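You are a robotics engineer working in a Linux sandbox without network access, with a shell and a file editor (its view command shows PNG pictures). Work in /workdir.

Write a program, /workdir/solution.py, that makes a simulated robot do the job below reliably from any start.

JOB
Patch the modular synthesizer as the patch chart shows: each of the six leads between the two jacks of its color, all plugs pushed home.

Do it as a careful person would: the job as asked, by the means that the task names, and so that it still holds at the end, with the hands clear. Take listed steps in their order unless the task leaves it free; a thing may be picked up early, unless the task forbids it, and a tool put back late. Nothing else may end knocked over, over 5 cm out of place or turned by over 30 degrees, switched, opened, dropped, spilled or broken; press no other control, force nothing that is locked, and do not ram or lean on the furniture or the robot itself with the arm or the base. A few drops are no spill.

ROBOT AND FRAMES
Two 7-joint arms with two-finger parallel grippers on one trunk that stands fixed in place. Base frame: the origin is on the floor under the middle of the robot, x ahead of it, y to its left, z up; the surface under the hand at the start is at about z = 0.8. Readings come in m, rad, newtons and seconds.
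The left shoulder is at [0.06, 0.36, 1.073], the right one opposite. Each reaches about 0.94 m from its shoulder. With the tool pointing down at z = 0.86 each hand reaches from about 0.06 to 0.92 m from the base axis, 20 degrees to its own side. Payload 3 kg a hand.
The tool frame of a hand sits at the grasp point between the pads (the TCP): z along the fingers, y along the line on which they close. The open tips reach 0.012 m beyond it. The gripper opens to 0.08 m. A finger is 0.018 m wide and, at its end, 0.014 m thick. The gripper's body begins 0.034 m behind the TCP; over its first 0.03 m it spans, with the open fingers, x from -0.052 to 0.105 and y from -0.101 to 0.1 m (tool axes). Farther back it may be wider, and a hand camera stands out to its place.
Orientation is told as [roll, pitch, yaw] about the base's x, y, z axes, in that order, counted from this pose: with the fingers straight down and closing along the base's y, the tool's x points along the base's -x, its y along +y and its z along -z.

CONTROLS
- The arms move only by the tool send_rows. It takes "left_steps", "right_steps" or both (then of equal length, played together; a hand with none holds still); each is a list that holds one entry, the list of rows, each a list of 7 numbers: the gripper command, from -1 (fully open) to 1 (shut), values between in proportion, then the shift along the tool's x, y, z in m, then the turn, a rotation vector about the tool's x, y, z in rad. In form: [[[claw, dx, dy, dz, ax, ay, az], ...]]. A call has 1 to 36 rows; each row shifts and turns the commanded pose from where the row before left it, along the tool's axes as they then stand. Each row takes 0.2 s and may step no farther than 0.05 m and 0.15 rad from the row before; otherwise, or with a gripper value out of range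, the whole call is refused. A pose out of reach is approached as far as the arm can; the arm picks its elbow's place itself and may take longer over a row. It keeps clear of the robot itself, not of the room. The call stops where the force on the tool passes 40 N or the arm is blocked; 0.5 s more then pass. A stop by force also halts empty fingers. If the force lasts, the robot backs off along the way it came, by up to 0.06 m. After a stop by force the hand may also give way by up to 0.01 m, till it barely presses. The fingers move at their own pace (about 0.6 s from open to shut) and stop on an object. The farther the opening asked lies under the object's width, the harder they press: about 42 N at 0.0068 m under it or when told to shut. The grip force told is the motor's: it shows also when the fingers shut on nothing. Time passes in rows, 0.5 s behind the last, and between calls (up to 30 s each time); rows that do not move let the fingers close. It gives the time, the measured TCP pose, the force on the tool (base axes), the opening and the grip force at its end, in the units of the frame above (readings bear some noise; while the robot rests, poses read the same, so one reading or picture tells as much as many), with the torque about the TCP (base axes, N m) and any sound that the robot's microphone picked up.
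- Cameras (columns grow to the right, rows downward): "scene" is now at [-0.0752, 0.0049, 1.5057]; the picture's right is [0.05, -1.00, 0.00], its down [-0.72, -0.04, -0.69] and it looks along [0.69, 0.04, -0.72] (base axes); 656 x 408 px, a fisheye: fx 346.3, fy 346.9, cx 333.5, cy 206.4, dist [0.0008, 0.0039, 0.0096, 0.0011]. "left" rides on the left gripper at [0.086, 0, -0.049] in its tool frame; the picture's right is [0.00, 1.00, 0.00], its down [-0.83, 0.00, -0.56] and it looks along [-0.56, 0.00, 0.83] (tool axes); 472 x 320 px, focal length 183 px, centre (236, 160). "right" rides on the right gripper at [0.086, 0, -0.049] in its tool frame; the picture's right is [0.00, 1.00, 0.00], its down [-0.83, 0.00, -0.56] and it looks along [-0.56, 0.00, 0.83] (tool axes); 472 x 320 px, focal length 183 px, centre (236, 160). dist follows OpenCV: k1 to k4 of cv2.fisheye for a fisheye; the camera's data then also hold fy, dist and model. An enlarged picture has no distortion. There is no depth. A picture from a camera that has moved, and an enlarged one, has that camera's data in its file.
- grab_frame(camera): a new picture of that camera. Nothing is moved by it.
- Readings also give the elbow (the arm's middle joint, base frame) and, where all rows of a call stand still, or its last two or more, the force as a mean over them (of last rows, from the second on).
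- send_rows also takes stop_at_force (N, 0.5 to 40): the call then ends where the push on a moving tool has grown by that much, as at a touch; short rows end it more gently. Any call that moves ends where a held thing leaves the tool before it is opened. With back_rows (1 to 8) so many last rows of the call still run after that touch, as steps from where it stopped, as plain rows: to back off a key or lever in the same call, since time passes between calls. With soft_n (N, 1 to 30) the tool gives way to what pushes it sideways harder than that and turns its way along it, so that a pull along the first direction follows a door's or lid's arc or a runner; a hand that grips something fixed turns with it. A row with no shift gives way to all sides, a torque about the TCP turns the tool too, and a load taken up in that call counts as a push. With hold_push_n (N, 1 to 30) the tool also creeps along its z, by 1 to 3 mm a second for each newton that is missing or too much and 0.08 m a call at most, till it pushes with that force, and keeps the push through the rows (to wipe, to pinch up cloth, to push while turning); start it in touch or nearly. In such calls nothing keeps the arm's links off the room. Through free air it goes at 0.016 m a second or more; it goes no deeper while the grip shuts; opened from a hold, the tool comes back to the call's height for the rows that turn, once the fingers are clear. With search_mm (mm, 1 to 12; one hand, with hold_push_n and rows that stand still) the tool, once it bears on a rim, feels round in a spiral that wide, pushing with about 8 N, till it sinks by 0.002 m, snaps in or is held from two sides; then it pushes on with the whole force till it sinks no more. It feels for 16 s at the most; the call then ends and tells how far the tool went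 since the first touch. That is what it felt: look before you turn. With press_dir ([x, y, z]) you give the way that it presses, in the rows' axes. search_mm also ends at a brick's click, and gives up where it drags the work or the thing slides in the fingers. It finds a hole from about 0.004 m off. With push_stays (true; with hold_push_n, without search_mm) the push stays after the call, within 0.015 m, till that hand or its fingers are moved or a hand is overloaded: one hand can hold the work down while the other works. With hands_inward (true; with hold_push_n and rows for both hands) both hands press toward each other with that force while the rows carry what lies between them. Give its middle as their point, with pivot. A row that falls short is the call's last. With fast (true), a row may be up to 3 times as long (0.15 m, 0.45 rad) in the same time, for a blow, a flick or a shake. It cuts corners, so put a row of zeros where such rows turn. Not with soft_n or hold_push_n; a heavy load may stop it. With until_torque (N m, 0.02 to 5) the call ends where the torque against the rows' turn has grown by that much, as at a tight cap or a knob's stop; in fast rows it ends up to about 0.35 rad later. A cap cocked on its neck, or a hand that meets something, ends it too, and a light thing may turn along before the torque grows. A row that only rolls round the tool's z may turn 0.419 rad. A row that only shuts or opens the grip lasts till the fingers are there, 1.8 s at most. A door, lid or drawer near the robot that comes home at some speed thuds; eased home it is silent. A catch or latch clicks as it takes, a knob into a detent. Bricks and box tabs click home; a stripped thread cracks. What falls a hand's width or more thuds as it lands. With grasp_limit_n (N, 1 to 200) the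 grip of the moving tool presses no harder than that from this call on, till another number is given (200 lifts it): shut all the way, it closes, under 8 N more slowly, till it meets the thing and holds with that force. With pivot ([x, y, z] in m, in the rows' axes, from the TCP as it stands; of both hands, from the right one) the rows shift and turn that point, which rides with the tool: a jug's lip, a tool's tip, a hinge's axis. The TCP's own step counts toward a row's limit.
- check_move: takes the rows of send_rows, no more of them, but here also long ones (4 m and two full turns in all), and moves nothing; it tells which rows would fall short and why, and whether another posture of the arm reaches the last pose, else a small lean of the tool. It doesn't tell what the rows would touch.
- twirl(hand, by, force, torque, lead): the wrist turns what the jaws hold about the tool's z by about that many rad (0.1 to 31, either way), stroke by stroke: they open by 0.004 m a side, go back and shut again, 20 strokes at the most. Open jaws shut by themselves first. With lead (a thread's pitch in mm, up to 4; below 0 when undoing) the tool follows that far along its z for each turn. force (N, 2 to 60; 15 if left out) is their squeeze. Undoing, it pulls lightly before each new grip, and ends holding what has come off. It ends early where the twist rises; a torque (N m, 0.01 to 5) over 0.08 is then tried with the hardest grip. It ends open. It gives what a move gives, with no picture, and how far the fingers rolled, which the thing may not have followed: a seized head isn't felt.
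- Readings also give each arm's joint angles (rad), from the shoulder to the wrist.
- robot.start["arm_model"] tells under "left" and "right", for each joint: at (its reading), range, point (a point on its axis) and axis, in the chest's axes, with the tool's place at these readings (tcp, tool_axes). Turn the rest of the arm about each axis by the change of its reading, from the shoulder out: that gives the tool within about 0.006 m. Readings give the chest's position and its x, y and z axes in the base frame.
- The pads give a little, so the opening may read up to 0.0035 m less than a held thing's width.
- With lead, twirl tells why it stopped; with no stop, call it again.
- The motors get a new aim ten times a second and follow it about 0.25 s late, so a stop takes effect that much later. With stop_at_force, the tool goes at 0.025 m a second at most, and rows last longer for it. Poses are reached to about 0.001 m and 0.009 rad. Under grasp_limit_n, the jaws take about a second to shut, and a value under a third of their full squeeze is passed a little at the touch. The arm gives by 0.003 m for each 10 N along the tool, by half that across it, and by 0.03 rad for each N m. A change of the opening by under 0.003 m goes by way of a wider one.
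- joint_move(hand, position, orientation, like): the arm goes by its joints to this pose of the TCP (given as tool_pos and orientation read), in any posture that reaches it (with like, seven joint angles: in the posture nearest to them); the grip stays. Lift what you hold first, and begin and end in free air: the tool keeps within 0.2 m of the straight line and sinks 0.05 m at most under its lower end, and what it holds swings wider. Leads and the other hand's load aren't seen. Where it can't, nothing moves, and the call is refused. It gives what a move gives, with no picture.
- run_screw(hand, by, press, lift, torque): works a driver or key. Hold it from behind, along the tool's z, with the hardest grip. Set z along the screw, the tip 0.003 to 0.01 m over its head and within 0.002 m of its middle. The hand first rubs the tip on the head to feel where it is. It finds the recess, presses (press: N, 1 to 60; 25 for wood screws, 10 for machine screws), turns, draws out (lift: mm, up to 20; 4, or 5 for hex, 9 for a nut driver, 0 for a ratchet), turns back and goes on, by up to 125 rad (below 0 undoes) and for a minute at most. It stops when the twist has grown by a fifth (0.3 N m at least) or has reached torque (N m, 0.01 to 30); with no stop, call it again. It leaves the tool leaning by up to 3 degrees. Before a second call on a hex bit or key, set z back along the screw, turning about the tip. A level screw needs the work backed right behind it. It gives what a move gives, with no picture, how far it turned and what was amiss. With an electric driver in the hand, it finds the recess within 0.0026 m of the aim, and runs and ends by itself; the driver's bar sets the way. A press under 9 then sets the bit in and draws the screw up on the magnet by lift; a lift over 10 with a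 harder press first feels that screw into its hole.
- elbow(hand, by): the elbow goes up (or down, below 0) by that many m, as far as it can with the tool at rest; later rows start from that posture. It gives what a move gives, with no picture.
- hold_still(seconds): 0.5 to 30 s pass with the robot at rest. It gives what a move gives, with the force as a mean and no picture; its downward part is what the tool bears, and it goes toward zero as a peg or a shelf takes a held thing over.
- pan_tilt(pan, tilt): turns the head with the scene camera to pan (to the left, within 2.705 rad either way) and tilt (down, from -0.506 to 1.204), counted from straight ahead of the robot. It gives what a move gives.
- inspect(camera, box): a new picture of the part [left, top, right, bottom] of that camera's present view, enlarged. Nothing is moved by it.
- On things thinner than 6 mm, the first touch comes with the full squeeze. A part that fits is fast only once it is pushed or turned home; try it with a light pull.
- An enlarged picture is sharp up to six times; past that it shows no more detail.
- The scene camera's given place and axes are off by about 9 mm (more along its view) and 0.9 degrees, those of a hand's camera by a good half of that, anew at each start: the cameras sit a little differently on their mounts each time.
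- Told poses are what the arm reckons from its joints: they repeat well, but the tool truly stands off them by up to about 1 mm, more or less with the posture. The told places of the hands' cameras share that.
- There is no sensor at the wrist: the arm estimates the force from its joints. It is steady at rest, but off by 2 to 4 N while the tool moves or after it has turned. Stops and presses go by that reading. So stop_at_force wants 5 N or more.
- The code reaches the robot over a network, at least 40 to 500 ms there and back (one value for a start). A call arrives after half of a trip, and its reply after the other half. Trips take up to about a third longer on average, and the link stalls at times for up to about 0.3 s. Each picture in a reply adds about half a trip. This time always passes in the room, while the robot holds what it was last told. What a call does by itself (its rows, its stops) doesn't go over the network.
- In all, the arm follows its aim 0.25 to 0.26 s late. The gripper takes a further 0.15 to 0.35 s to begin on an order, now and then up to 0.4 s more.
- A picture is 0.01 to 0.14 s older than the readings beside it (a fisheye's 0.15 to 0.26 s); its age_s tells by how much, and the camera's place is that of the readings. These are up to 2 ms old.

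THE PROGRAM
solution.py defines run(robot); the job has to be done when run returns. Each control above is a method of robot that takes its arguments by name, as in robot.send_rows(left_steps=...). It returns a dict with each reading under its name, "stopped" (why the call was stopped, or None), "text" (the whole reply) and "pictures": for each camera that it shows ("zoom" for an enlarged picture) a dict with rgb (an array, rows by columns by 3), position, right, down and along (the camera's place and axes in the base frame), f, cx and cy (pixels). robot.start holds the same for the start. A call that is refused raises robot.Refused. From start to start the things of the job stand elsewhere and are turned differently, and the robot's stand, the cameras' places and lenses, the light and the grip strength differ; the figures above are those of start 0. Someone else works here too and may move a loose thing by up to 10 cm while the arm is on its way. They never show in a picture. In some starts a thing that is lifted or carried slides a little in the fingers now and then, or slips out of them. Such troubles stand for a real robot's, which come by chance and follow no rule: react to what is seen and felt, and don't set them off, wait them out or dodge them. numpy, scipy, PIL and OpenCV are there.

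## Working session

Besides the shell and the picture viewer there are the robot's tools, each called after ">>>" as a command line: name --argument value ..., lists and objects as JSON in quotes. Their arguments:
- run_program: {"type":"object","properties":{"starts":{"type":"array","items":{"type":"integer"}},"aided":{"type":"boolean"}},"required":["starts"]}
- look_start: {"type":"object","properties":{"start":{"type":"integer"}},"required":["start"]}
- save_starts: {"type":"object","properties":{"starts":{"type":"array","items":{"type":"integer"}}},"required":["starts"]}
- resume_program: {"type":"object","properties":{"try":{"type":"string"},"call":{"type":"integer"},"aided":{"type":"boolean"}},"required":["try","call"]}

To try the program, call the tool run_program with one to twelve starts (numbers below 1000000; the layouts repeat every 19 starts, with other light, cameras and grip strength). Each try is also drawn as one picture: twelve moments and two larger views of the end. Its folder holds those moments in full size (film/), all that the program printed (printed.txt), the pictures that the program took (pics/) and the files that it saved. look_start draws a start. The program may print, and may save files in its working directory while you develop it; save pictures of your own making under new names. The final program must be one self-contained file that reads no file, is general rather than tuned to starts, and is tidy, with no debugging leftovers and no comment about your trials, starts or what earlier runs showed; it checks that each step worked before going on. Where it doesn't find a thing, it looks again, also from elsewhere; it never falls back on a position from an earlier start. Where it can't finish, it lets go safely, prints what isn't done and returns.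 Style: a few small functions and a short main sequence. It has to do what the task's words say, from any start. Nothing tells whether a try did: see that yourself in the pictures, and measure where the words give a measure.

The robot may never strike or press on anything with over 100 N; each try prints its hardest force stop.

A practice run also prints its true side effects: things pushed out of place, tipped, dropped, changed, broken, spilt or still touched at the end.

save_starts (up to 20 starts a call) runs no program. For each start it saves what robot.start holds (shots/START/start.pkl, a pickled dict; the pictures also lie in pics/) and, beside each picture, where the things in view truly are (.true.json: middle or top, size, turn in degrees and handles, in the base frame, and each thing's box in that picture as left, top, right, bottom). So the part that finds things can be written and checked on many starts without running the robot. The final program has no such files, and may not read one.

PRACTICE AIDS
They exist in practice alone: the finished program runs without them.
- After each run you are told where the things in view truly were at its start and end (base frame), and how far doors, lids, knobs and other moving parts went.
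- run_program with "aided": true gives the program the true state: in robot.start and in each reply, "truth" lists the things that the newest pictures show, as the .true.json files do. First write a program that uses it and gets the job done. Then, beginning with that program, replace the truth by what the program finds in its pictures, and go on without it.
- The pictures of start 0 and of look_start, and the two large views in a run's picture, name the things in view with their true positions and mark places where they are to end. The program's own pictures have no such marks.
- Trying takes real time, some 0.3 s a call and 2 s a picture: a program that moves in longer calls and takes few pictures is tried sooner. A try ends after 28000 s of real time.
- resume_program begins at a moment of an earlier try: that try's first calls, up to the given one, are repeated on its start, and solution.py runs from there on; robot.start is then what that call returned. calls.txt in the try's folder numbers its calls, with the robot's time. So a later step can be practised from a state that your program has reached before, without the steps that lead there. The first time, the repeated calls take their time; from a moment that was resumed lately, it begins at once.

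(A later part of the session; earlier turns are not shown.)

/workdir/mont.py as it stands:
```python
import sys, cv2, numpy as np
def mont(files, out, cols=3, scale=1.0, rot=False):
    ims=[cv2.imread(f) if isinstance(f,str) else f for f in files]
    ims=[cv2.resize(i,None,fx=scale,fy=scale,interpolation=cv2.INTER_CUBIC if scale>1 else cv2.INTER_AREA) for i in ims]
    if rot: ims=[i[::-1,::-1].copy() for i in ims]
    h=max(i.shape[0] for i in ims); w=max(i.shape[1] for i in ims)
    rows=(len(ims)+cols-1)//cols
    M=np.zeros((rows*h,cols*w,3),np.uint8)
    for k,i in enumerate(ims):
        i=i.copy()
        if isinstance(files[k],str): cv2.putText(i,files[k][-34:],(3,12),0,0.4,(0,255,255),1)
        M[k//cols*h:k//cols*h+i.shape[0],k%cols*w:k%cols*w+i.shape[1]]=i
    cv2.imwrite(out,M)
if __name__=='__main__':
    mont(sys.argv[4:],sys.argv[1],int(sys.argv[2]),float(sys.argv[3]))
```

```bash
cd /workdir && cat src/b_panel.py src/b_plug.py
```

```text
# ---------------------------------------------------------------- seeing the panel

# The panel's frame lies between the two rows of jacks: x to the back, y to the left.
JACKS = np.array([[x, 0.037 * (3 - k), 0.0] for x in (0.02, -0.02) for k in range(7)])
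KNOBS = np.array([[0.069, 0.042 * (2.5 - k), 0.0] for k in range(6)])


def grid(half_x, half_y, step):
    """Points of a plane laid out as a picture: x up, y to the left."""
    x, y = (np.arange(round(half / step), -round(half / step) - 1, -1) * step for half in (half_x, half_y))
    return np.stack(np.broadcast_arrays(x[:, None], y, 0.0), -1)


def blur(image, sigma):
    return cv2.GaussianBlur(image, (0, 0), sigma)


def panel_print(points):
    """How bright the panel is at these points of its own frame."""
    jack, knob = (np.linalg.norm(points[..., None, :] - spots, axis=-1).min(-1) for spots in (JACKS, KNOBS))
    image = np.where((abs(points[..., 0] - 0.0155) < 0.0165) & (abs(points[..., 1]) < 0.128), 0.2, 0.8)
    image[jack < 0.006] = 0.9
    image[(jack < 0.0021) | (knob < 0.009)] = 0.15
    return image.astype(np.float32)


def best_match(image, pattern, step):
    """How well the pattern fits at best, and how far from the image's middle."""
    grain = np.random.default_rng(0).random(image.shape, np.float32) * 0.02  # so that blank parts match nothing
    fits = cv2.matchTemplate(image + grain, pattern, cv2.TM_CCOEFF_NORMED)
    place = np.unravel_index(fits.argmax(), fits.shape)
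    return fits.max(), np.r_[((np.array(fits.shape) - 1) / 2 - place) * step, 0.0]


def find_panel(view, guess, reach, yaws):
    def detail(image):
        return blur(np.log(image + 0.05), 0.7) - blur(np.log(image + 0.05), 6)

    middle, gray, found = X * 0.024, view.rgb.mean(2), []
    pattern = detail(blur(panel_print(grid(0.09, 0.13, 0.0005)), 2)[::4, ::4])[:67]
    for yaw in yaws:
        frame = Frame(guess.p, guess.R @ turn(Z * yaw))
        image = view.sample(gray, frame.out(middle + grid(0.066 + reach, 0.13 + reach, 0.002)))
        score, shift = best_match(detail(image), pattern, 0.002)
        found.append((score, frame.shifted(frame.R @ shift)))
    score, panel = max(found, key=lambda match: match[0])
    print('panel score', score)#DBG
    return panel if score > 0.45 else None


def find_jacks(view, panel, reach):
    """The free jacks in the picture: their numbers and their pixels."""
    gray, numbers, shifts = view.rgb.mean(2), [], []
    for number, jack in enumerate(JACKS):
        pattern = blur(panel_print(jack + grid(0.0075, 0.0075, 0.00025)), 1.8)
        image = view.sample(gray, panel.out(jack + grid(0.0075 + reach, 0.0075 + reach, 0.00025)))
        score, shift = best_match(image, pattern, 0.00025)
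        if score > 0.72:
            numbers.append(number)
            shifts.append(shift)
    if not numbers:
        return np.zeros(0, int), np.zeros((0, 2))
    shifts = np.array(shifts)
    agree = np.linalg.norm(shifts[:, None] - shifts, axis=-1) < 0.005
    kept = agree[agree.sum(1).argmax()]
    return np.array(numbers)[kept], view.project(panel.out(JACKS[numbers] + shifts))[kept]


def jack_errors(view, panel, numbers, pixels):
    """By how many mm the jacks are seen beside their places."""
    points = panel.out(JACKS[numbers])
    return ((view.project(points) - pixels) * view.eye.into(points)[:, 2:] / view.focal * 1000).ravel()


def nudged(panel, by):
    return panel @ Frame(by[:3], turn(Z * by[3]))


def refit_panel(views, panel, reach):
    """The panel's frame as the jacks in these views give it, or None if too few are near their places."""
    sightings = [(view, find_jacks(view, panel, reach)) for view in views]
    print('   jacks', [len(j[0]) for _, j in sightings], end=' ')#DBG
    if sum(len(numbers) for _, (numbers, _) in sightings) < 2:
        return None

    def errors(by):
        return np.concatenate([jack_errors(view, nudged(panel, by), *jacks) for view, jacks in sightings] + [by * [50, 50, 2000, 20]])

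    print(least_squares(errors, np.zeros(4), loss="soft_l1", x_scale=0.001).x * 1000)#DBG
    return nudged(panel, least_squares(errors, np.zeros(4), loss="soft_l1", x_scale=0.001).x * [1, 1, 0, 1])


def calibrate(rig, sightings):
    """Fits the panel's place and the mounts of both hand cameras to all sightings of the jacks."""
    def errors(v):
        mounts = {rig.left: v[4:10], rig.right: v[10:]}
        seen = [jack_errors(View(picture, mounts[arm]), nudged(rig.panel, v), *jacks) for arm, picture, jacks in sightings]
        return np.concatenate(seen + [v[:4] * 20, v[4:] * 200])

    v = least_squares(errors, np.zeros(16), loss="soft_l1", x_scale=0.001).x
    rig.panel, rig.left.mount, rig.right.mount = nudged(rig.panel, v), v[4:10], v[10:]


def color_gains(view, panel):
    """The gains that give the bare panel its usual, slightly warm gray."""
    gray = np.median(view.sample(view.rgb, panel.out(grid(0.01, 0.1, 0.002) - X * 0.015)), axis=(0, 1)) + 0.001
    return np.array([1.05, 1.01, 0.94]) * gray.mean() / gray


# ---------------------------------------------------------------- seeing plugs and the chart

# Hue, its tolerance (both in degrees) and the saturation that a lead has at least.
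COLORS = {"red": (3, 6, 0.72), "orange": (18, 5, 0.8), "yellow": (49, 7, 0.66),
          "green": (122, 22, 0.48), "blue": (215, 16, 0.5), "purple": (283, 20, 0.48)}
# A plug's frame lies on its axis with z toward the pin; these are places along that axis.
PIN_TIP, BODY_FRONT, BODY_REAR, SLEEVE_END = 0.0245, 0.0105, -0.0155, -0.0245
BODY_RADIUS, PIN_RADIUS = 0.006, 0.00175


def tint(rgb, color):
    """How much each pixel is of this color, from 0 to 1."""
    middle, tolerance, least = COLORS[color]
    hue, saturation, value = cv2.split(cv2.cvtColor(blur(rgb, 0.7), cv2.COLOR_RGB2HSV))
    off = abs((hue + 14 * (0.5 - value) - middle + 180) % 360 - 180)  # shadows look redder
    return np.clip(2 - off / tolerance, 0, 1) * np.clip(1 + (saturation - least) / 0.25, 0, 1) * np.clip(value / 0.03 - 1, 0, 1)


def outline(sides, rims, margins):
    """Pairs of points just inside and just outside a round thing's outline, as weights of outline_axes."""
    edge = [([along, sign * radius, 0, 0], [0, sign, 0, 0]) for along, radius in sides for sign in (-1, 1)]
    for along, radius, angles in rims:
        edge += [([along, radius * np.cos(a), radius * np.sin(a), 0], [0, np.cos(a), 0, np.sin(a)]) for a in np.radians(angles)]
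    points, normals = np.array(edge).transpose(1, 0, 2)
    return np.array([np.concatenate([points + sign * margin * normals for margin in margins]) for sign in (-1, 1)])


SIDES = [(along, BODY_RADIUS) for along in np.linspace(-0.0145, 0.0095, 9)] + [(-0.0175, 0.0038), (-0.02, 0.0034), (-0.023, 0.0029)]
FRONT_RIM, REAR_RIM = (BODY_FRONT, BODY_RADIUS, (30, 40, 50, 60, 120, 130, 140, 150)), (BODY_REAR, BODY_RADIUS, (-25, -40, -140, -155))
WHOLE_OUTLINE = outline(SIDES, [FRONT_RIM, REAR_RIM], (0.0004, 0.001, 0.003))
REAR_OUTLINE = outline([side for side in SIDES if side[0] < -0.003], [REAR_RIM], (0.0004, 0.001, 0.002))
PIN_OUTLINE = outline([(along, PIN_RADIUS) for along in np.linspace(0.014, 0.022, 5)], [], (0.0004,))


def outline_axes(eye, centres, pins):
    """For each plug: its axis, the way across it, the way to its front rim's far edge, and its axis as the eye sees it."""
    sight = unit(centres - eye)
    across = unit(np.cross(pins, sight))
    forward = np.cross(sight, across)
    rim = np.cross(across, pins)
    rim *= np.sign((rim * forward).sum(1, keepdims=True))
    return np.stack([pins, across, rim, forward], 1)


def outline_scores(view, layers, body, centres, pins):
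    """How well plugs at these places explain a picture's layers: the tint, then the three channels."""
    basis = outline_axes(view.eye.p, centres, pins)
    inside, outside = (view.sample(layers[0], centres[:, None] + points @ basis) for points in body)
    metal, beside = (view.sample(layers[1], centres[:, None] + points @ basis) for points in PIN_OUTLINE)
    return (inside - outside).mean(1) + 0.15 * np.tanh(np.linalg.norm(metal - beside, axis=2) / 0.15).mean(1)


def fit_plug(views, color, guess, spread, body=WHOLE_OUTLINE):
    """The plug's frame that fits the views best, and its score in each view.

    spread says how far it may be from the guess: along its x, y and z, and leaning toward its x and y."""
    layers = [(tint(view.rgb, color), np.sqrt(blur(view.rgb, 1.0))) for view in views]
    random = np.random.default_rng(0)
    tries = random.normal(size=(3000, 5))
    for _ in range(14):
        offsets = tries * spread
        centres, pins = guess.out(offsets[:, :3]), unit(offsets[:, 3:] @ guess.R.T[:2] + guess.z)
        scores = np.array([outline_scores(view, layer, body, centres, pins) for view, layer in zip(views, layers)])
        order = np.argsort(0.004 * (tries ** 2).sum(1) - scores.sum(0))
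        best = tries[order[:25]]
        tries = np.r_[best, np.repeat(best, 20, 0) + random.normal(size=(500, 5)) * 10 ** random.uniform(-2, 0, (500, 5))]
    return Frame(centres[order[0]], axes(pins[order[0]], guess.x)), scores[:, order[0]]


def plug_pattern(yaw):
    """Weights that respond to a plug seen from above: its body and cable in color, and none around them."""
    along, across, _ = np.moveaxis(grid(0.04, 0.04, 0.001) @ turn(Z * yaw), -1, 0)
    body = (abs(across) < 0.005) & (along > BODY_REAR) & (along < BODY_FRONT)
    cable = (abs(across) < 0.002) & (along > -0.034) & (along < -0.02)
    beside = (abs(abs(across) - 0.011) < 0.004) & (abs(along + 0.005) < 0.02)
    ahead = (abs(across) < 0.004) & (along > 0.014) & (along < 0.028)
    return sum(weight * part / part.sum() for weight, part in ((0.7, body), (0.3, cable), (-1.0, beside), (-1.0, ahead)))


def lying_plugs(view, color, area, reach):
    """The two likeliest plugs of this color that lie in the area's plane, within reach of its middle."""
    points = area.out(grid(reach, reach, 0.001))
    image = view.sample(tint(view.rgb, color), points)
    yaws = np.radians(np.arange(0, 360, 10))
    fits = np.array([cv2.filter2D(image, -1, plug_pattern(yaw)) for yaw in yaws])
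    plugs = []
    while len(plugs) < 2 and fits.max() > 0.45:
        k, row, column = np.unravel_index(fits.argmax(), fits.shape)
        plugs.append(Frame(points[row, column], axes(area.R @ turn(Z * yaws[k]) @ X, Z)))
        plugs[-1].score = fits.max()#DBG
        fits[:, np.linalg.norm(points - plugs[-1].p, axis=-1) < 0.025] = 0
    lying_plugs.next = fits.max()#DBG
    return plugs


def dot_pair(image):
    """The upper and the lower of two dots that a line joins, as pixels of an upright tint image of 1 mm each."""
    dots = blur(image, 4) - blur(image, 9)
    peaks = np.argwhere((dots == cv2.dilate(dots, np.ones((21, 21)))) & (dots > 0.15))
    pairs = [(upper, lower) for upper, lower in itertools.permutations(peaks, 2) if 35 < lower[0] - upper[0] < 100]

    def merit(pair):
        line = image[tuple(np.linspace(*pair, 30).round().astype(int).T)]
        return line.mean() * min(dots[tuple(dot)] for dot in pair)

    return max(pairs, key=merit, default=None)


def read_chart(view, panel):
    """For each color the numbers of its back and its front jack, or None if the dots don't fit the two rows."""
    image = view.sample(view.rgb, (panel @ Frame([0.15, 0, 0.1], axes(-X, Z))).out(grid(0.11, 0.26, 0.001)))
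    pairs = [dot_pair(tint(image, color)) for color in COLORS]
    if any(pair is None for pair in pairs):
        return None
    dots = np.array(pairs, np.float32)
    ranks = dots[..., 1].argsort(0).argsort(0)

    def misfit(numbers):
        places = np.float32(JACKS[numbers.ravel(), :2])
        mapping, _ = cv2.findHomography(places, dots.reshape(-1, 2))
        return abs(cv2.perspectiveTransform(places[None], mapping) - dots.reshape(-1, 2)).max()

    numbers = min((ranks + (ranks >= unused) + [0, 7] for unused in itertools.product(range(7), repeat=2)), key=misfit)
    print('chart misfit', misfit(numbers), numbers.tolist())#DBG
    return dict(zip(COLORS, numbers.tolist())) if misfit(numbers) < 6 else None
```

```bash
cd /workdir && cat src/c_survey.py src/dbg.py src/t2.py; cat data.py pv.py
```

```text
# Where each camera looks at the jacks from: (eye, target, the camera's side of the hand), from the panel's middle.
SURVEY = {
    "right": [([-0.06, 0.0, 0.24], 0.0, [-1, 0, 0]), ([-0.07, 0.1, 0.24], 0.0, [-1, 0.7, 0]), ([-0.07, 0.05, 0.29], 0.0, [0, 1, 0]),
              ([-0.07, -0.1, 0.24], 0.0, [-1, -0.7, 0]), ([-0.07, -0.05, 0.29], 0.0, [0, -1, 0]), ([-0.17, 0.0, 0.18], 0.0, [-1, 0, 0]),
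              ([-0.1, 0.0, 0.14], 0.0, [-1, 0, 0])],
    "left": [([-0.07, 0.27, 0.25], 0.0, [0, 1, 0]), ([-0.15, 0.2, 0.25], 0.0, [-1, 1, 0]), ([-0.25, 0.1, 0.25], 0.0, [-1, 0.3, 0]),
             ([-0.15, 0.22, 0.25], 0.0, [-1, -0.5, 0]), ([-0.13, 0.21, 0.13], 0.09, [-1, 1, 0]), ([-0.07, 0.26, 0.13], 0.09, [-0.3, 1, 0])],
}


def stand_by(arm):
    side = np.sign(SHOULDERS[arm.name][1])
    return Frame([0.42, 0.1 + 0.2 * side if side > 0 else -0.62, 1.1], FINGERS_DOWN)


def survey(rig):
    guess = Frame([0.65, -0.25, 0.84], np.eye(3))
    rig.right.move(viewpoint(guess.p + [-0.1, 0, 0.31], guess.p, -X))
    panel = find_panel(rig.right.look(guess.p, 1.0), guess, 0.25, np.radians(np.arange(-20, 21, 2)))
    sightings = []
    for arm in (rig.right, rig.left):
        for eye, target, side in SURVEY[arm.name]:
            arm.move(arm.within_reach(viewpoint(panel.p + eye, panel.p + Y * target, side), 0.87))
            view = arm.look(panel.p + Y * target, 0.3 - 1.5 * target)
            sightings.append((arm, view.picture, find_jacks(view, panel, 0.015)))
            panel = adjust(rig, panel, sightings)
        if arm is rig.right:
            arm.move(viewpoint(panel.out([-0.17, 0, 0.2]), panel.out([0.15, 0, 0.08]), -X))
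            dump('chart', view=(arm.look(panel.out([0.15, 0, 0.08]), 0.35).picture, arm.mount), panel=(panel.p, panel.R))
        arm.move(arm.aim.shifted(Z * 0.1), stand_by(arm))
    print('panel', panel.p, np.arctan2(panel.x[1], panel.x[0]), 'mounts', rig.left.mount * 1000, rig.right.mount * 1000)
    print('  resid', [(len(j[0]), float(np.linalg.norm(jack_errors(View(p, a.mount), panel, *j).reshape(-1, 2).mean(0)).round(2))) for a, p, j in sightings])
    dump('survey', sightings=[(a.name, p, j) for a, p, j in sightings], panel=(panel.p, panel.R))
    return panel


import pickle
np.set_printoptions(precision=4, suppress=True, linewidth=200)
def st(arm, tag=''):
    d = arm.rig.state; h = arm.name
    print(tag, d['t'], h[0], arm.pose.p, 'F', d[h + '_ft_force'], 'gap', d[h + '_finger_gap'], d[h + '_finger_force'], 'q', np.round(d[h + '_joint angles'], 1).tolist(), 'el', np.round(d[h + '_elbow'], 2).tolist())
_call = Rig.call; NCALL = [0]
def call(self, control, **a):
    r = _call(self, control, **a); NCALL[0] += 1
    t = [l[:150] for l in r['text'].split('\n') if not l.startswith(('left_', 'right_', 'left joints', 'right joints', 'chest', 'head', 't:', 'stops so far'))]
    if control not in ('inspect', 'grab_frame', 'hold_still') and t or 'heard' in r['text']: print('   #%d' % NCALL[0], control, t)
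    return r
Rig.call = call
_move = Rig.move
def move(self, paths, *a, **k):
    ok = _move(self, paths, *a, **k)
    if not ok:
        for arm in paths: st(arm, '   SHORT by %s' % (paths[arm][-1].p - arm.pose.p))
    return ok
Rig.move = move
def dump(name, **k):
    pickle.dump(k, open('%04d_%s.pkl' % (NCALL[0], name), 'wb'))
def shot(name, colour, guess, size, *arms):
    vs = [a.look(guess.p, size) for a in arms]; rig = arms[0].rig
    T = [t for t in rig.state.get('truth', []) if t['name'] == colour + ' plug']
    t = min(T, key=lambda t: np.linalg.norm(t['centre'] - guess.p)) if T else None
    dump(colour + '_' + name, views=[(v.picture, a.mount) for v, a in zip(vs, arms)], guess=(guess.p, guess.R), colour=colour, truth=t, hands=[(a.pose.p, a.pose.R) for a in (rig.left, rig.right)], panel=(rig.panel.p, rig.panel.R))
    if t: print('   ', name, 'truth-guess', (t['centre'] - guess.p) * 1000, 'tilt', t.get('tilt'))
    return t
def run(robot):
    rig = Rig(robot); L, R = rig.left, rig.right
    panel = rig.panel = survey(rig); U, V = panel.x, panel.y
    b = lambda k: panel.out(JACKS[k - 1]); f = lambda k: panel.out(JACKS[k + 6])
    leads = [('purple', b(7), f(5)), ('orange', f(7), b(6)), ('green', f(6), b(5)), ('yellow', b(2), f(1)), ('red', f(3), b(1))]
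    def lean(th): return axes(-Z * np.cos(th) + U * np.sin(th), -U)
    def hpose(g): return axes(-V * np.cos(g) - Z * np.sin(g), V * np.sin(g) - Z * np.cos(g))
    DOWN = axes(-Z, -U); HP = hpose(np.radians(45))
    def over(jack, held, du, h): return Frame(jack + U * du + Z * (h + 0.0245), DOWN) @ held.inverse()
    def seen(arm, t, held):
        p = arm.pose.into(t['centre']); p[1] = 0; assert np.linalg.norm(p - held.p) < 0.02; return Frame(p, held.R)
    def insert(n, tag, jack, held):
        R.move(over(jack, held, 0, 0.008), step=0.005, stop_at_force=12); st(R, 'hover'); st(L)
        held = seen(R, shot(tag, n, R.pose @ held, 0.07, R, L), held)
        R.move(over(jack, held, 0, 0.002)); R.move(over(jack, held, 0, -0.008), step=0.002, stop_at_force=8)
        depth = lambda: (jack - (R.pose @ held).out(Z * 0.0245))[2]
        if depth() < 0.004:
            rig.call('send_rows', right_steps=[[[1] + [0] * 6] * 3], hold_push_n=14, search_mm=4, press_dir=held.z.tolist()); R.aim = R.pose
        R.move(R.aim.shifted(-Z * (0.022 - (jack - (R.aim @ held).out(Z * 0.0245))[2])), step=0.003); st(R, 'push %.4f' % depth())
        R.move(R.aim.shifted(Z * 0.007)); R.grip(0.017)
    for n, jack, back in leads:
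        print('=====', n)
        L.gap = 0.0175; R.gap = 0.06
        mid = np.array([0.68, panel.p[1] + 0.36, 0.8])
        rig.move({L: [viewpoint(mid + [-0.1, 0, 0.32], mid, -X)], R: [viewpoint(panel.out([-0.14, -0.03, 0.3]), panel.p, -X)]})
        dump(n + '_over', view=(L.look(mid, 0.5).picture, L.mount), truth=rig.state['truth'], panel=(panel.p, panel.R))
        dump(n + '_panel', view=(R.look(panel.p, 0.3).picture, R.mount), panel=(panel.p, panel.R))
        for attempt in range(3):
            B, A = sorted([np.array(t['centre']) for t in rig.state['truth'] if t['name'] == n + ' plug'], key=lambda p: p[1])
            a = unit(A - B); plug = Frame(A, axes(a, Z))
            g = Frame(A + a * 0.009 + Z * 0.0068, axes(-Z, a))
            L.move(g.shifted(Z * 0.2), g.shifted(Z * 0.05))
            t = shot('table', n, plug, 0.1, L)
            if np.linalg.norm(t['centre'] - A) < 0.002: break
        L.move(g, step=0.01); L.grip(0); st(L, 'picked'); inH = g.inverse() @ plug
        station = panel.out([0.02, 0.22, 0.09])
        Hs = Frame(station + V * 0.09 + Z * 0.2, HP)
        rig.move({L: [g.shifted([0, -0.03, 0.12]), g.shifted([0, -0.12, 0.3]), Hs], R: [R.aim, R.aim.shifted([-0.1, 0, 0]), Frame(station - U * 0.13 - V * 0.02 + Z * 0.02, lean(np.radians(45)))]}); st(L, 'station'); st(R)
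        t = shot('hang0', n, Frame(station, DOWN), 0.14, R, L)
        R.move(Frame(t['centre'] - U * 0.05, lean(np.radians(45))))
        t = shot('hang1', n, Frame(t['centre'], DOWN), 0.08, R, L)
        c = np.array(t['centre'])
        G = Frame(c + Z * 0.009 - U * 0.004, lean(np.pi / 4)); held = G.inverse() @ Frame(c, DOWN)
        R.move(G.shifted(-U * 0.03), G, step=0.01); R.grip(0); st(R, 'took')
        L.move(Frame(c + V * 0.16 + Z * 0.15, HP), Frame(c + V * 0.2 + Z * 0.06, HP))
        held = seen(R, shot('held', n, R.pose @ held, 0.07, R, L), held)
        du = -0.09 - panel.into(jack)[0]
        Hh = lambda du, h: L.within_reach(Frame(jack + U * du + V * 0.2 + Z * (0.09 + h), HP))
        dv = V * ((G.p - jack) @ V)
        assert rig.move({R: [over(jack, held, du, 0.06).shifted(dv), over(jack, held, du, 0.06), over(jack, held, du + 0.03, 0.03)],
                  L: [L.aim.shifted(U * (-0.09 - panel.into(c)[0])), Hh(du, 0.06), Hh(du + 0.03, 0.01)]}); st(R, 'front'); st(L)
        held = seen(R, shot('before', n, R.pose @ held, 0.07, R, L), held)
        rig.move({R: [over(jack, held, 0, 0.02)], L: [Hh(-0.04, 0.01)]}, step=0.005, stop_at_force=12)
        insert(n, 'front', jack, held)
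        R.move(Frame(R.aim.out([0, 0, -0.04]), R.aim.R), step=0.01); R.move(R.aim.shifted(U * (du + 0.01) - V * 0.03 + Z * 0.03)); st(R, 'out')
        shot('seated', n, Frame(jack + Z * 0.0105, DOWN), 0.08, R, L)
        a = unit(panel.R @ [-0.35, 0.35, -0.85])
        H = L.within_reach(Frame(jack + panel.R @ [du - 0.01, 0.16 + du * 0.7, 0.1], axes(a, V)) @ inH.inverse(), 0.91); plug = H @ inH; c = plug.p
        th = np.radians(12); side = H.R[:, 1] * np.sign(-H.R[0, 1]); RI = axes(a * np.cos(th) - side * np.sin(th), side)
        G = Frame(c - a * 0.0155, RI); R.gap = 0.024; pre = Frame(G.out([0.04, 0, -0.03]), RI)
        assert rig.move({L: [H], R: [pre.shifted(-U * 0.03 - V * 0.1 + Z * 0.03)]}); R.move(pre); st(L, 'offer'); st(R)
        t = shot('offer', n, L.pose @ inH, 0.08, R, L); assert np.linalg.norm(t['centre'] - c) < 0.02; c = np.array(t['centre']); G = Frame(c - a * 0.0155, RI); held = G.inverse() @ Frame(c, axes(a, side))
        R.move(Frame(G.out([0.015, 0, -0.002]), RI), G, step=0.005, stop_at_force=10); R.grip(0); st(R, 'handed')
        L.grip(0.03); L.move(Frame(H.out([0.0, 0, -0.06]), H.R))
        du = -0.09 - panel.into(back)[0]
        Hv = L.within_reach(Frame(back + panel.R @ [du + 0.02, 0.2, 0.13], HP))
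        rig.move({L: [L.aim.shifted(V * 0.1 + Z * 0.05), Frame(L.aim.p + V * 0.1 + Z * 0.05, HP)], R: [R.aim, over(back, held, du, 0.10)]}); L.move(Hv)
        held = seen(R, shot('handed', n, R.pose @ held, 0.07, R, L), held)
        R.move(over(back, held, 0, 0.12)); st(R, 'above'); st(L)
        L.look(back + Z * 0.08, 0.25)
        R.move(over(back, held, 0, 0.05), step=0.005, stop_at_force=12)
        L.look(back + Z * 0.08, 0.2); R.look(back + Z * 0.04, 0.2)
        insert(n, 'back', back, held)
        L.look(back + Z * 0.06, 0.2); R.look(back + Z * 0.02, 0.2)
        R.move(R.aim.shifted(Z * 0.012 - U * 0.025), R.aim.shifted(Z * 0.04 - U * 0.06), step=0.005, stop_at_force=6)
        L.look(back + Z * 0.06, 0.2)
        R.move(R.aim.shifted(Z * 0.06 - U * 0.05), step=0.005, stop_at_force=6); st(R, 'up')
        shot('after', n, Frame(back + Z * 0.0105, DOWN), 0.25, R, L)
        rig.move({L: [L.aim.shifted(V * 0.1 + Z * 0.1)], R: [R.aim.shifted(Z * 0.08)]})
    R.move(viewpoint(panel.out([-0.14, -0.03, 0.3]), panel.p, -X))
    dump('end_panel', view=(R.look(panel.p, 0.3).picture, R.mount), panel=(panel.p, panel.R))
    print(' ' * 1500)
import glob, pickle, importlib, sys, types
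import numpy as np, cv2
np.set_printoptions(precision=2, suppress=True, linewidth=200)
def build(*parts):
    m = types.ModuleType('m'); exec(compile(''.join(open('/workdir/src/%s.py' % p).read() for p in parts), 'm', 'exec'), m.__dict__); return m
def load(m, pat):
    out = []
    for f in sorted(glob.glob('/workdir/runs/' + pat)):
        d = pickle.load(open(f, 'rb')); d['file'] = f[14:-4]
        if 'views' in d: d['views'] = [m.View(*v) for v in d['views']]
        if 'view' in d: d['view'] = m.View(*d['view'])
        for k in ('guess', 'panel'):
            if k in d: d[k] = m.Frame(*d[k])
        if 'hands' in d: d['hands'] = [m.Frame(*h) for h in d['hands']]
        out.append(d)
    return out
def draw(m, v, plug, text='', size=0.075, px=220):
    im = (np.sqrt(v.rgb[..., ::-1]) * 255).astype(np.uint8).copy()
    s = px / (size * v.focal / v.eye.into(plug.p)[2]); c = v.project(plug.p)
    M = np.array([[-s, 0, px * 0.36 + s * c[0]], [0, -s, px / 2 + s * c[1]]]); im = cv2.warpAffine(im, M, (int(px * 0.72), px))
    B = m.outline_axes(v.eye.p, plug.p[None], plug.z[None])[0]
    for O in (m.WHOLE_OUTLINE, m.PIN_OUTLINE):
        for p in v.project(plug.p + O.mean(0) @ B) @ M[:, :2].T + M[:, 2]:
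            if 0 <= p[0] < im.shape[1] - 1 and 0 <= p[1] < px - 1: im[int(p[1] + .5), int(p[0] + .5)] = (255, 255, 0)
    for i, t in enumerate(text.split('\n')): cv2.putText(im, t, (2, 10 + 11 * i), 0, 0.35, (0, 255, 255), 1)
    return im
import sys,glob
from mont import mont
# usage: pv.py run cols scale from_call to_call [from to ...]
r=glob.glob('/workdir/runs/'+sys.argv[1])[0]
a=list(map(int,sys.argv[4:]))
fs=[f for f in glob.glob(r+'/pics/*.png') if any(lo<=int(f.split('/')[-1].split('_')[0])<=hi for lo,hi in zip(a[::2],a[1::2]))]
fs.sort(key=lambda f:int(f.split('/')[-1].split('_')[0]))
mont(fs,'/workdir/my/a.png',int(sys.argv[2]),float(sys.argv[3]),True); print(len(fs))
```

View /workdir/start0/pics/000_scene.png

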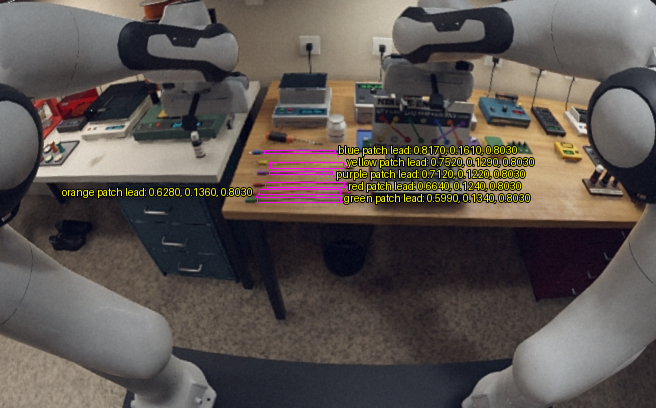

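```bash
cd /workdir && ls runs; ls runs/014_start0 | head -80; ls runs/014_start0/film; nproc; cat runs/014_start0/printed.txt | cut -c1-220 | head -70
```

```text
002_start1
003_start0
004_start0
005_start0
006_start0
007_start0
007_start13
007_start15
007_start17
007_start2
007_start6
008_start0
008_start13
008_start2
008_start35
008_start6
009_start0
010_start0
011_start0
012_start0
013_start0
013_start2
013_start6
014_start0
014_start2
014_start6
0027_chart.pkl
0047_survey.pkl
0050_purple_over.pkl
0052_purple_panel.pkl
0055_purple_table.pkl
0062_purple_hang0.pkl
0067_purple_hang1.pkl
0074_purple_held.pkl
0079_purple_before.pkl
0085_purple_front.pkl
0097_purple_seated.pkl
0103_purple_offer.pkl
0113_purple_handed.pkl
0126_purple_back.pkl
0143_purple_after.pkl
0147_orange_over.pkl
0149_orange_panel.pkl
0152_orange_table.pkl
0159_orange_hang0.pkl
0164_orange_hang1.pkl
0171_orange_held.pkl
0176_orange_before.pkl
0182_orange_front.pkl
0193_orange_seated.pkl
0199_orange_offer.pkl
0209_orange_handed.pkl
0222_orange_back.pkl
0240_orange_after.pkl
0244_green_over.pkl
0246_green_panel.pkl
0249_green_table.pkl
0256_green_hang0.pkl
0261_green_hang1.pkl
0268_green_held.pkl
0273_green_before.pkl
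0279_green_front.pkl
0290_green_seated.pkl
0296_green_offer.pkl
0306_green_handed.pkl
0319_green_back.pkl
0336_green_after.pkl
0340_yellow_over.pkl
0342_yellow_panel.pkl
0345_yellow_table.pkl
0352_yellow_hang0.pkl
0357_yellow_hang1.pkl
0364_yellow_held.pkl
0369_yellow_before.pkl
0375_yellow_front.pkl
0387_yellow_seated.pkl
0393_yellow_offer.pkl
0403_yellow_handed.pkl
0416_yellow_back.pkl
0434_yellow_after.pkl
0438_red_over.pkl
0440_red_panel.pkl
0443_red_table.pkl
0450_red_hang0.pkl
0455_red_hang1.pkl
0462_red_held.pkl
0467_red_before.pkl
0473_red_front.pkl
0485_red_seated.pkl
0491_red_offer.pkl
0501_red_handed.pkl
0514_red_back.pkl
0532_red_after.pkl
0536_end_panel.pkl
calls.txt
film
film.png
pics
printed.txt
solution.py
00_0s.png
01_34s.png
02_59s.png
03_100s.png
04_128s.png
05_181s.png
06_230s.png
07_322s.png
08_397s.png
09_556s.png
10_653s.png
11_731s.png
2
panel score 0.68801504
panel [ 0.6456 -0.2078  0.8415] 0.020844898720086633 mounts [ 4.2238 -2.2365 -1.2939 -3.0212  0.0706 -2.434 ] [-4.5558 -3.4385 -1.5555 -7.5031  3.5335  4.7861]
  resid [(14, 0.52), (14, 0.55), (14, 0.3), (14, 0.67), (14, 0.37), (8, 0.32), (14, 0.06), (14, 0.66), (14, 0.48), (7, 0.89), (14, 0.79), (8, 0.29), (14, 0.28)]
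===== purple
    table truth-guess [0. 0. 0.] tilt 90
picked 82.8 l [0.705  0.2699 0.8125] F [0.0, 0.9, -0.3] gap 0.0105 41.7 q [-0.1, 0.7, 0.3, 1.8, -0.3, 0.7, -1.2] el [0.32, 0.37, 1.26]
station 87.6 l [0.6582 0.1017 1.1319] F [0.8, 2.2, -1.6] gap 0.0105 42.0 q [-0.3, 0.2, 0.6, 1.8, 0.8, 1.0, -1.7] el [0.2, 0.36, 1.37]
 87.6 r [ 0.532  -0.0095  0.9536] F [0.0, -0.3, -1.2] gap 0.06 0.1 q [0.6, 0.2, 0.1, 2.3, -1.6, 0.4, 2.0] el [0.17, -0.28, 1.37]
    hang0 truth-guess [7.958  0.4208 5.5457] tilt 3
    hang1 truth-guess [0. 0. 0.] tilt 3
took 98.0 r [0.6647 0.0143 0.9477] F [0.4, -1.2, -2.5] gap 0.0108 41.9 q [0.5, 0.5, 0.0, 1.9, -1.4, 0.4, 1.7] el [0.25, -0.25, 1.31]
    held truth-guess [ 5.1867  0.0053 -2.5064] tilt 3
front 107.8 r [ 0.5791 -0.3193  0.9082] F [-0.3, 0.7, -1.0] gap 0.0108 42.0 q [-1.4, 0.8, 1.4, 2.5, -2.3, 0.6, 1.7] el [0.17, -0.58, 1.28]
 107.8 l [ 0.5835 -0.1202  0.9413] F [1.3, 1.0, -3.8] gap 0.0105 42.3 q [0.1, 0.6, 0.7, 1.9, 0.8, 0.4, -1.6] el [0.28, 0.28, 1.3]
    before truth-guess [-0.2371  0.0675 -0.5545] tilt 3
hover 115.9 r [ 0.6582 -0.3177  0.8866] F [-1.1, 0.1, 0.9] gap 0.0108 41.6 q [-1.2, 0.9, 1.2, 2.2, -2.3, 0.6, 1.6] el [0.23, -0.58, 1.24]
 115.9 l [ 0.6241 -0.119   0.9422] F [-0.3, -1.9, 1.8] gap 0.0105 42.1 q [0.1, 0.7, 0.6, 1.7, 0.7, 0.5, -1.6] el [0.3, 0.28, 1.28]
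    front truth-guess [0.9006 0.4714 0.4999] tilt 3
   #87 send_rows ["stopped in row 6 (right hand): the force on the tool changed by as much as was asked; the commanded pose now lies on the row's line, as far along as t"]
   SHORT by [ 0.0012 -0.0011 -0.006 ] 121.5 r [ 0.657  -0.3175  0.8757] F [-1.0, -0.2, 0.1] gap 0.0108 41.9 q [-1.2, 0.9, 1.2, 2.2, -2.3, 0.6, 1.6] el [0.23, -0.58, 1.23]
   #88 send_rows ['the right tool went since the first touch: [0.0004, -0.0006, -0.0081]', 'stopped in row 3 (right hand): it sank and bears again, or is held from two sides; the commanded pose is now the measured one']
   #89 send_rows ['heard: snap']
push 0.0152 126.0 r [ 0.6586 -0.3185  0.8623] F [0.0, -1.8, 17.3] gap 0.0108 41.5 q [-1.2, 1.0, 1.2, 2.2, -2.4, 0.6, 1.6] el [0.24, -0.59, 1.22]
out 130.9 r [ 0.5298 -0.3514  0.92  ] F [-0.5, 0.0, -0.7] gap 0.0168 0.0 q [-1.7, 0.8, 1.5, 2.6, -2.4, 0.5, 1.7] el [0.1, -0.6, 1.29]
    seated truth-guess [ 1.0588  0.3489 -0.9543] tilt 1
offer 137.5 l [ 0.5441 -0.2283  0.9367] F [0.1, -0.5, 3.0] gap 0.0105 41.8 q [0.0, 1.0, 1.0, 1.7, 1.1, 0.4, -1.8] el [0.35, 0.28, 1.21]
 137.5 r [ 0.5171 -0.2517  0.9894] F [0.5, -1.7, 0.4] gap 0.0237 0.1 q [-1.5, 0.8, 1.7, 2.3, -0.5, 1.1, 0.7] el [0.17, -0.58, 1.29]
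    offer truth-guess [1.4375 1.7853 0.7617] tilt 31
handed 144.4 r [ 0.553  -0.2415  0.9554] F [0.5, 0.3, -1.1] gap 0.0108 41.9 q [-1.3, 0.8, 1.5, 2.2, -0.5, 1.0, 0.6] el [0.21, -0.57, 1.28]
    handed truth-guess [ 0.3448  0.1986 -0.1001] tilt 1
above 154.4 r [ 0.6254 -0.245   1.0009] F [0.4, -0.2, -2.7] gap 0.0108 42.2 q [-1.2, 0.5, 1.4, 2.2, -0.8, 0.8, 0.7] el [0.2, -0.48, 1.34]
 154.4 l [ 0.5721 -0.0459  0.9725] F [-0.6, -0.2, 0.7] gap 0.0297 0.0 q [-0.2, 0.5, 0.9, 2.1, 0.8, 0.4, -1.7] el [0.26, 0.34, 1.33]
hover 164.3 r [ 0.6263 -0.2453  0.8881] F [-0.2, -0.8, 2.8] gap 0.0108 41.6 q [-0.9, 0.7, 1.1, 2.2, -1.1, 0.7, 0.9] el [0.26, -0.49, 1.3]
 164.3 l [ 0.5724 -0.0461  0.9722] F [-0.8, -0.9, 0.4] gap 0.0297 0.1 q [-0.2, 0.5, 0.9, 2.1, 0.8, 0.4, -1.7] el [0.26, 0.34, 1.33]
    back truth-guess [0.5001 0.295  0.5   ] tilt 1
   #129 send_rows ['heard: snap']
push 0.0157 171.3 r [ 0.6271 -0.2452  0.8654] F [0.2, -1.8, 17.9] gap 0.0108 42.3 q [-0.8, 0.7, 1.0, 2.2, -1.1, 0.6, 0.9] el [0.27, -0.49, 1.29]
up 185.0 r [ 0.5152 -0.2482  0.9648] F [-0.4, 0.0, -0.9] gap 0.0168 0.0 q [-1.6, 0.5, 1.8, 2.5, -0.9, 0.7, 0.9] el [0.14, -0.51, 1.36]
    after truth-guess [ 1.5925  0.1987 -0.9543] tilt 0
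===== orange
    table truth-guess [0. 0. 0.] tilt 90
picked 204.5 l [0.6174 0.2845 0.8147] F [0.8, -0.3, 2.8] gap 0.0105 42.4 q [-0.4, 0.5, 0.5, 2.1, -0.5, 0.6, -1.0] el [0.28, 0.41, 1.31]
station 209.4 l [0.659  0.1013 1.1332] F [0.4, 0.4, 0.8] gap 0.0105 41.4 q [-0.6, 0.3, 0.9, 1.8, 0.6, 1.0, -1.6] el [0.21, 0.38, 1.36]
 209.4 r [ 0.5303 -0.011   0.9512] F [0.1, -1.0, -0.8] gap 0.06 0.1 q [-1.3, -0.5, 1.9, 2.3, -1.1, 0.1, 1.8] el [0.09, -0.18, 1.34]
    hang0 truth-guess [-1.042  -1.5792  4.5457] tilt 2
    hang1 truth-guess [ 1.  0. -1.] tilt 2
took 219.3 r [0.6559 0.0101 0.9436] F [-0.7, -0.4, 0.2] gap 0.0108 41.7 q [-1.9, -0.6, 2.4, 2.0, -0.8, 0.1, 1.5] el [0.19, -0.17, 1.3]
    held truth-guess [ 3.186  -0.1676 -0.7065] tilt 3
front 230.5 r [ 0.5799 -0.3203  0.9051] F [-0.8, 0.3, -0.5] gap 0.0108 42.3 q [-1.4, -1.1, 1.7, 2.5, 2.3, 0.7, -1.3] el [0.1, -0.06, 1.19]
 230.5 l [ 0.5843 -0.1188  0.9415] F [-0.4, 1.0, 1.9] gap 0.0105 41.9 q [-0.0, 0.7, 0.8, 1.9, 0.6, 0.3, -1.5] el [0.3, 0.31, 1.29]
    before truth-guess [0.9869 0.1362 0.4865] tilt 3
hover 236.8 r [ 0.6193 -0.3199  0.8835] F [-0.5, 0.9, 1.4] gap 0.0108 42.9 q [-1.6, -1.2, 1.8, 2.4, 2.3, 0.7, -1.3] el [0.14, -0.06, 1.17]
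 236.8 l [ 0.5844 -0.119   0.9406] F [0.1, 0.0, 0.1] gap 0.0105 42.0 q [-0.0, 0.7, 0.8, 1.9, 0.6, 0.3, -1.5] el [0.3, 0.31, 1.29]
    front truth-guess [-0.207  -0.2852  0.6923] tilt 3
   #185 send_rows ['heard: snap']
push 0.0150 243.8 r [ 0.6209 -0.3186  0.8596] F [2.8, 4.0, 17.9] gap 0.0108 42.0 q [-1.6, -1.2, 1.9, 2.4, 2.4, 0.7, -1.3] el [0.15, -0.05, 1.15]
out 249.3 r [ 0.5311 -0.3515  0.9178] F [-1.5, 1.3, -0.3] gap 0.0168 0.0 q [-1.3, -1.1, 1.6, 2.7, 2.3, 0.8, -1.4] el [0.08, -0.06, 1.2]
    seated truth-guess [ 1.0501  0.1826 -0.9543] tilt 1
offer 256.0 l [ 0.5438 -0.1989  0.9348] F [-0.4, 0.9, 0.1] gap 0.0105 42.4 q [-0.2, 1.1, 1.2, 1.8, 0.8, 0.3, -1.7] el [0.36, 0.33, 1.19]
 256.0 r [ 0.5163 -0.2239  0.9893] F [-0.5, -0.7, -0.2] gap 0.0237 0.1 q [-1.4, -0.8, 1.4, 2.3, 1.1, 1.5, -0.4] el [0.12, -0.14, 1.3]
    offer truth-guess [ 0.7397 -0.5713 -0.264 ] tilt 32
handed 262.9 r [ 0.5511 -0.2139  0.9528] F [0.9, 0.6, 1.0] gap 0.0108 41.9 q [-1.6, -0.8, 1.6, 2.2, 1.1, 1.4, -0.5] el [0.15, -0.14, 1.29]
    handed truth-guess [1.0431 0.4745 0.9997] tilt 1
above 273.1 r [ 0.6652 -0.2806  1.0004] F [0.3, 1.0, 0.0] gap 0.0108 41.4 q [-1.7, -1.0, 1.6, 2.0, 1.2, 1.1, -0.6] el [0.18, -0.11, 1.25]
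 273.1 l [ 0.5731 -0.0818  0.9712] F [-0.1, 1.0, -1.5] gap 0.0306 0.1 q [-0.2, 0.6, 1.0, 2.0, 0.5, 0.3, -1.5] el [0.29, 0.35, 1.31]
hover 282.9 r [ 0.6654 -0.2807  0.8882] F [0.0, -0.7, -1.4] gap 0.0108 41.2 q [-1.8, -1.1, 1.8, 2.0, 1.3, 1.0, -0.7] el [0.21, -0.1, 1.21]
 282.9 l [ 0.5732 -0.0817  0.9711] F [0.2, 1.4, -0.5] gap 0.0306 0.0 q [-0.2, 0.6, 1.0, 2.0, 0.5, 0.3, -1.5] el [0.29, 0.35, 1.31]
    back truth-guess [ 0.5701 -0.2522  0.1977] tilt 1
   #224 send_rows ["stopped in row 6 (right hand): the force on the tool changed by as much as was asked; the commanded pose now lies on the row's line, as far along as t"]
   SHORT by [ 0.001  -0.0002 -0.0062] 288.3 r [ 0.6645 -0.2812  0.8784] F [-0.1, -0.7, 0.4] gap 0.0108 41.7 q [-1.8, -1.1, 1.8, 2.0, 1.4, 1.0, -0.7] el [0.21, -0.1, 1.2]
```

```bash
cd /workdir && ls runs/014_start0/pics | wc -l; ls runs/014_start0/pics | grep png | sed -n 1,200p | tr '\n' ' ' | cut -c1-1500; cat mont.py; cat runs/014_start0/calls.txt | sed -n 115,150p | cut -c1-150
```

```text
328
000_left.png 000_right.png 000_scene.png 003_zoom.png 007_zoom.png 010_zoom.png 014_zoom.png 018_zoom.png 022_zoom.png 026_zoom.png 029_zoom.png 033_zoom.png 038_zoom.png 042_zoom.png 045_zoom.png 049_zoom.png 053_zoom.png 056_zoom.png 061_zoom.png 064_zoom.png 068_zoom.png 074_zoom.png 076_zoom.png 080_zoom.png 082_zoom.png 088_zoom.png 090_zoom.png 094_zoom.png 096_zoom.png 101_zoom.png 103_zoom.png 115_zoom.png 117_zoom.png 122_zoom.png 124_zoom.png 133_zoom.png 136_zoom.png 139_zoom.png 142_zoom.png 145_zoom.png 148_zoom.png 150_zoom.png 158_zoom.png 160_zoom.png 164_zoom.png 167_zoom.png 169_zoom.png 174_zoom.png 176_zoom.png 179_zoom.png 185_zoom.png 187_zoom.png 191_zoom.png 193_zoom.png 198_zoom.png 200_zoom.png 204_zoom.png 206_zoom.png 210_zoom.png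 212_zoom.png 222_zoom.png 224_zoom.png 229_zoom.png 231_zoom.png 239_zoom.png 242_zoom.png 245_zoom.png 248_zoom.png 250_zoom.png 253_zoom.png 255_zoom.png 264_zoom.png 266_zoom.png 270_zoom.png 273_zoom.png 275_zoom.png 279_zoom.png 281_zoom.png 285_zoom.png 290_zoom.png 292_zoom.png 295_zoom.png 297_zoom.png 303_zoom.png 305_zoom.png 308_zoom.png 310_zoom.png 314_zoom.png 317_zoom.png 326_zoom.png 328_zoom.png 332_zoom.png 335_zoom.png 343_zoom.png 345_zoom.png 348_zoom.png 352_zoom.png 354_zoom.png 357_zoom.png 359_zoom.png 366_zoom.png 368_zoom.png 371_zoom.png 375_zoom.png 377_zoom.png 381_zoom.png 383_zoom.png 386_zoom.png 392_zoom.png 394_zoom.png 397_zoom.png 399_zoom.png 404_zoom.png 406_zoom.png 409_zoom.png 411
import sys, cv2, numpy as np
def mont(files, out, cols=3, scale=1.0, rot=False):
    ims=[cv2.imread(f) if isinstance(f,str) else f for f in files]
    ims=[cv2.resize(i,None,fx=scale,fy=scale,interpolation=cv2.INTER_CUBIC if scale>1 else cv2.INTER_AREA) for i in ims]
    if rot: ims=[i[::-1,::-1].copy() for i in ims]
    h=max(i.shape[0] for i in ims); w=max(i.shape[1] for i in ims)
    rows=(len(ims)+cols-1)//cols
    M=np.zeros((rows*h,cols*w,3),np.uint8)
    for k,i in enumerate(ims):
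        i=i.copy()
        if isinstance(files[k],str): cv2.putText(i,files[k][-34:],(3,12),0,0.4,(0,255,255),1)
        M[k//cols*h:k//cols*h+i.shape[0],k%cols*w:k%cols*w+i.shape[1]]=i
    cv2.imwrite(out,M)
if __name__=='__main__':
    mont(sys.argv[4:],sys.argv[1],int(sys.argv[2]),float(sys.argv[3]))
115 155.6 s hold_still
116 155.7 s inspect
117 159.2 s send_rows
118 160.4 s hold_still
119 160.5 s inspect
120 161.7 s hold_still
121 161.8 s inspect
122 164.3 s send_rows
123 165.5 s hold_still
124 165.6 s inspect
125 166.8 s hold_still
126 166.9 s inspect
127 167.8 s send_rows
128 169.7 s send_rows
129 171.3 s send_rows
130 172.1 s send_rows
131 173.4 s send_rows
132 174.5 s hold_still
133 174.6 s inspect
134 175.8 s hold_still
135 175.9 s inspect
136 179.6 s send_rows
137 181.0 s hold_still
138 181.1 s inspect
139 185.0 s send_rows
140 186.2 s hold_still
141 186.3 s inspect
142 187.5 s hold_still
143 187.6 s inspect
144 189.3 s send_rows
145 193.2 s send_rows
146 194.3 s hold_still
147 194.4 s inspect
148 195.7 s hold_still
149 195.8 s inspect
150 200.3 s send_rows
```

View /workdir/runs/014_start0/film.png

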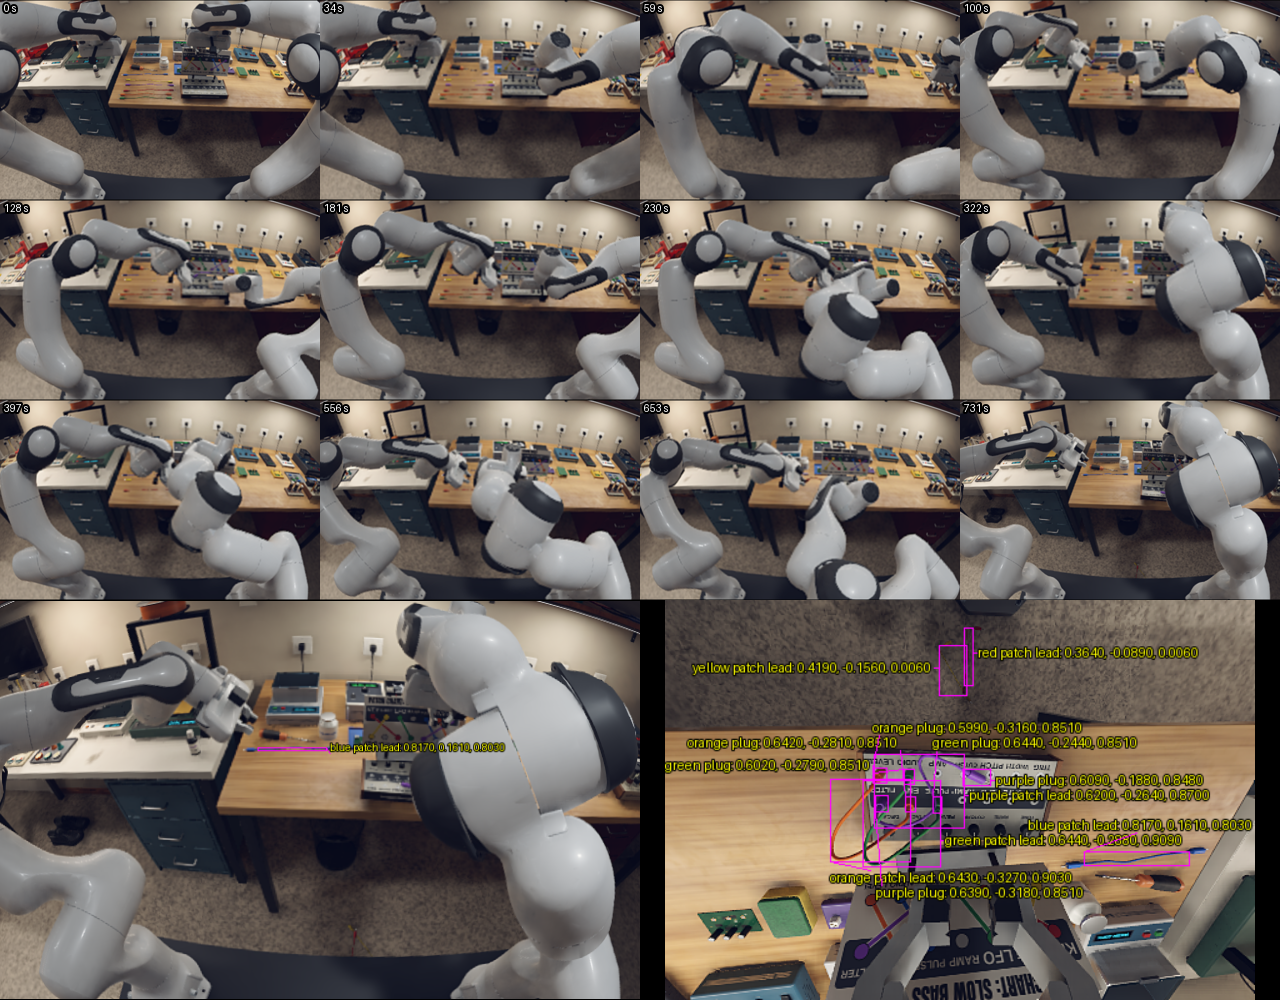

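```bash
cd /workdir && python pv.py 014_start0 4 0.75 139 169 245 275
```

```text
20
```

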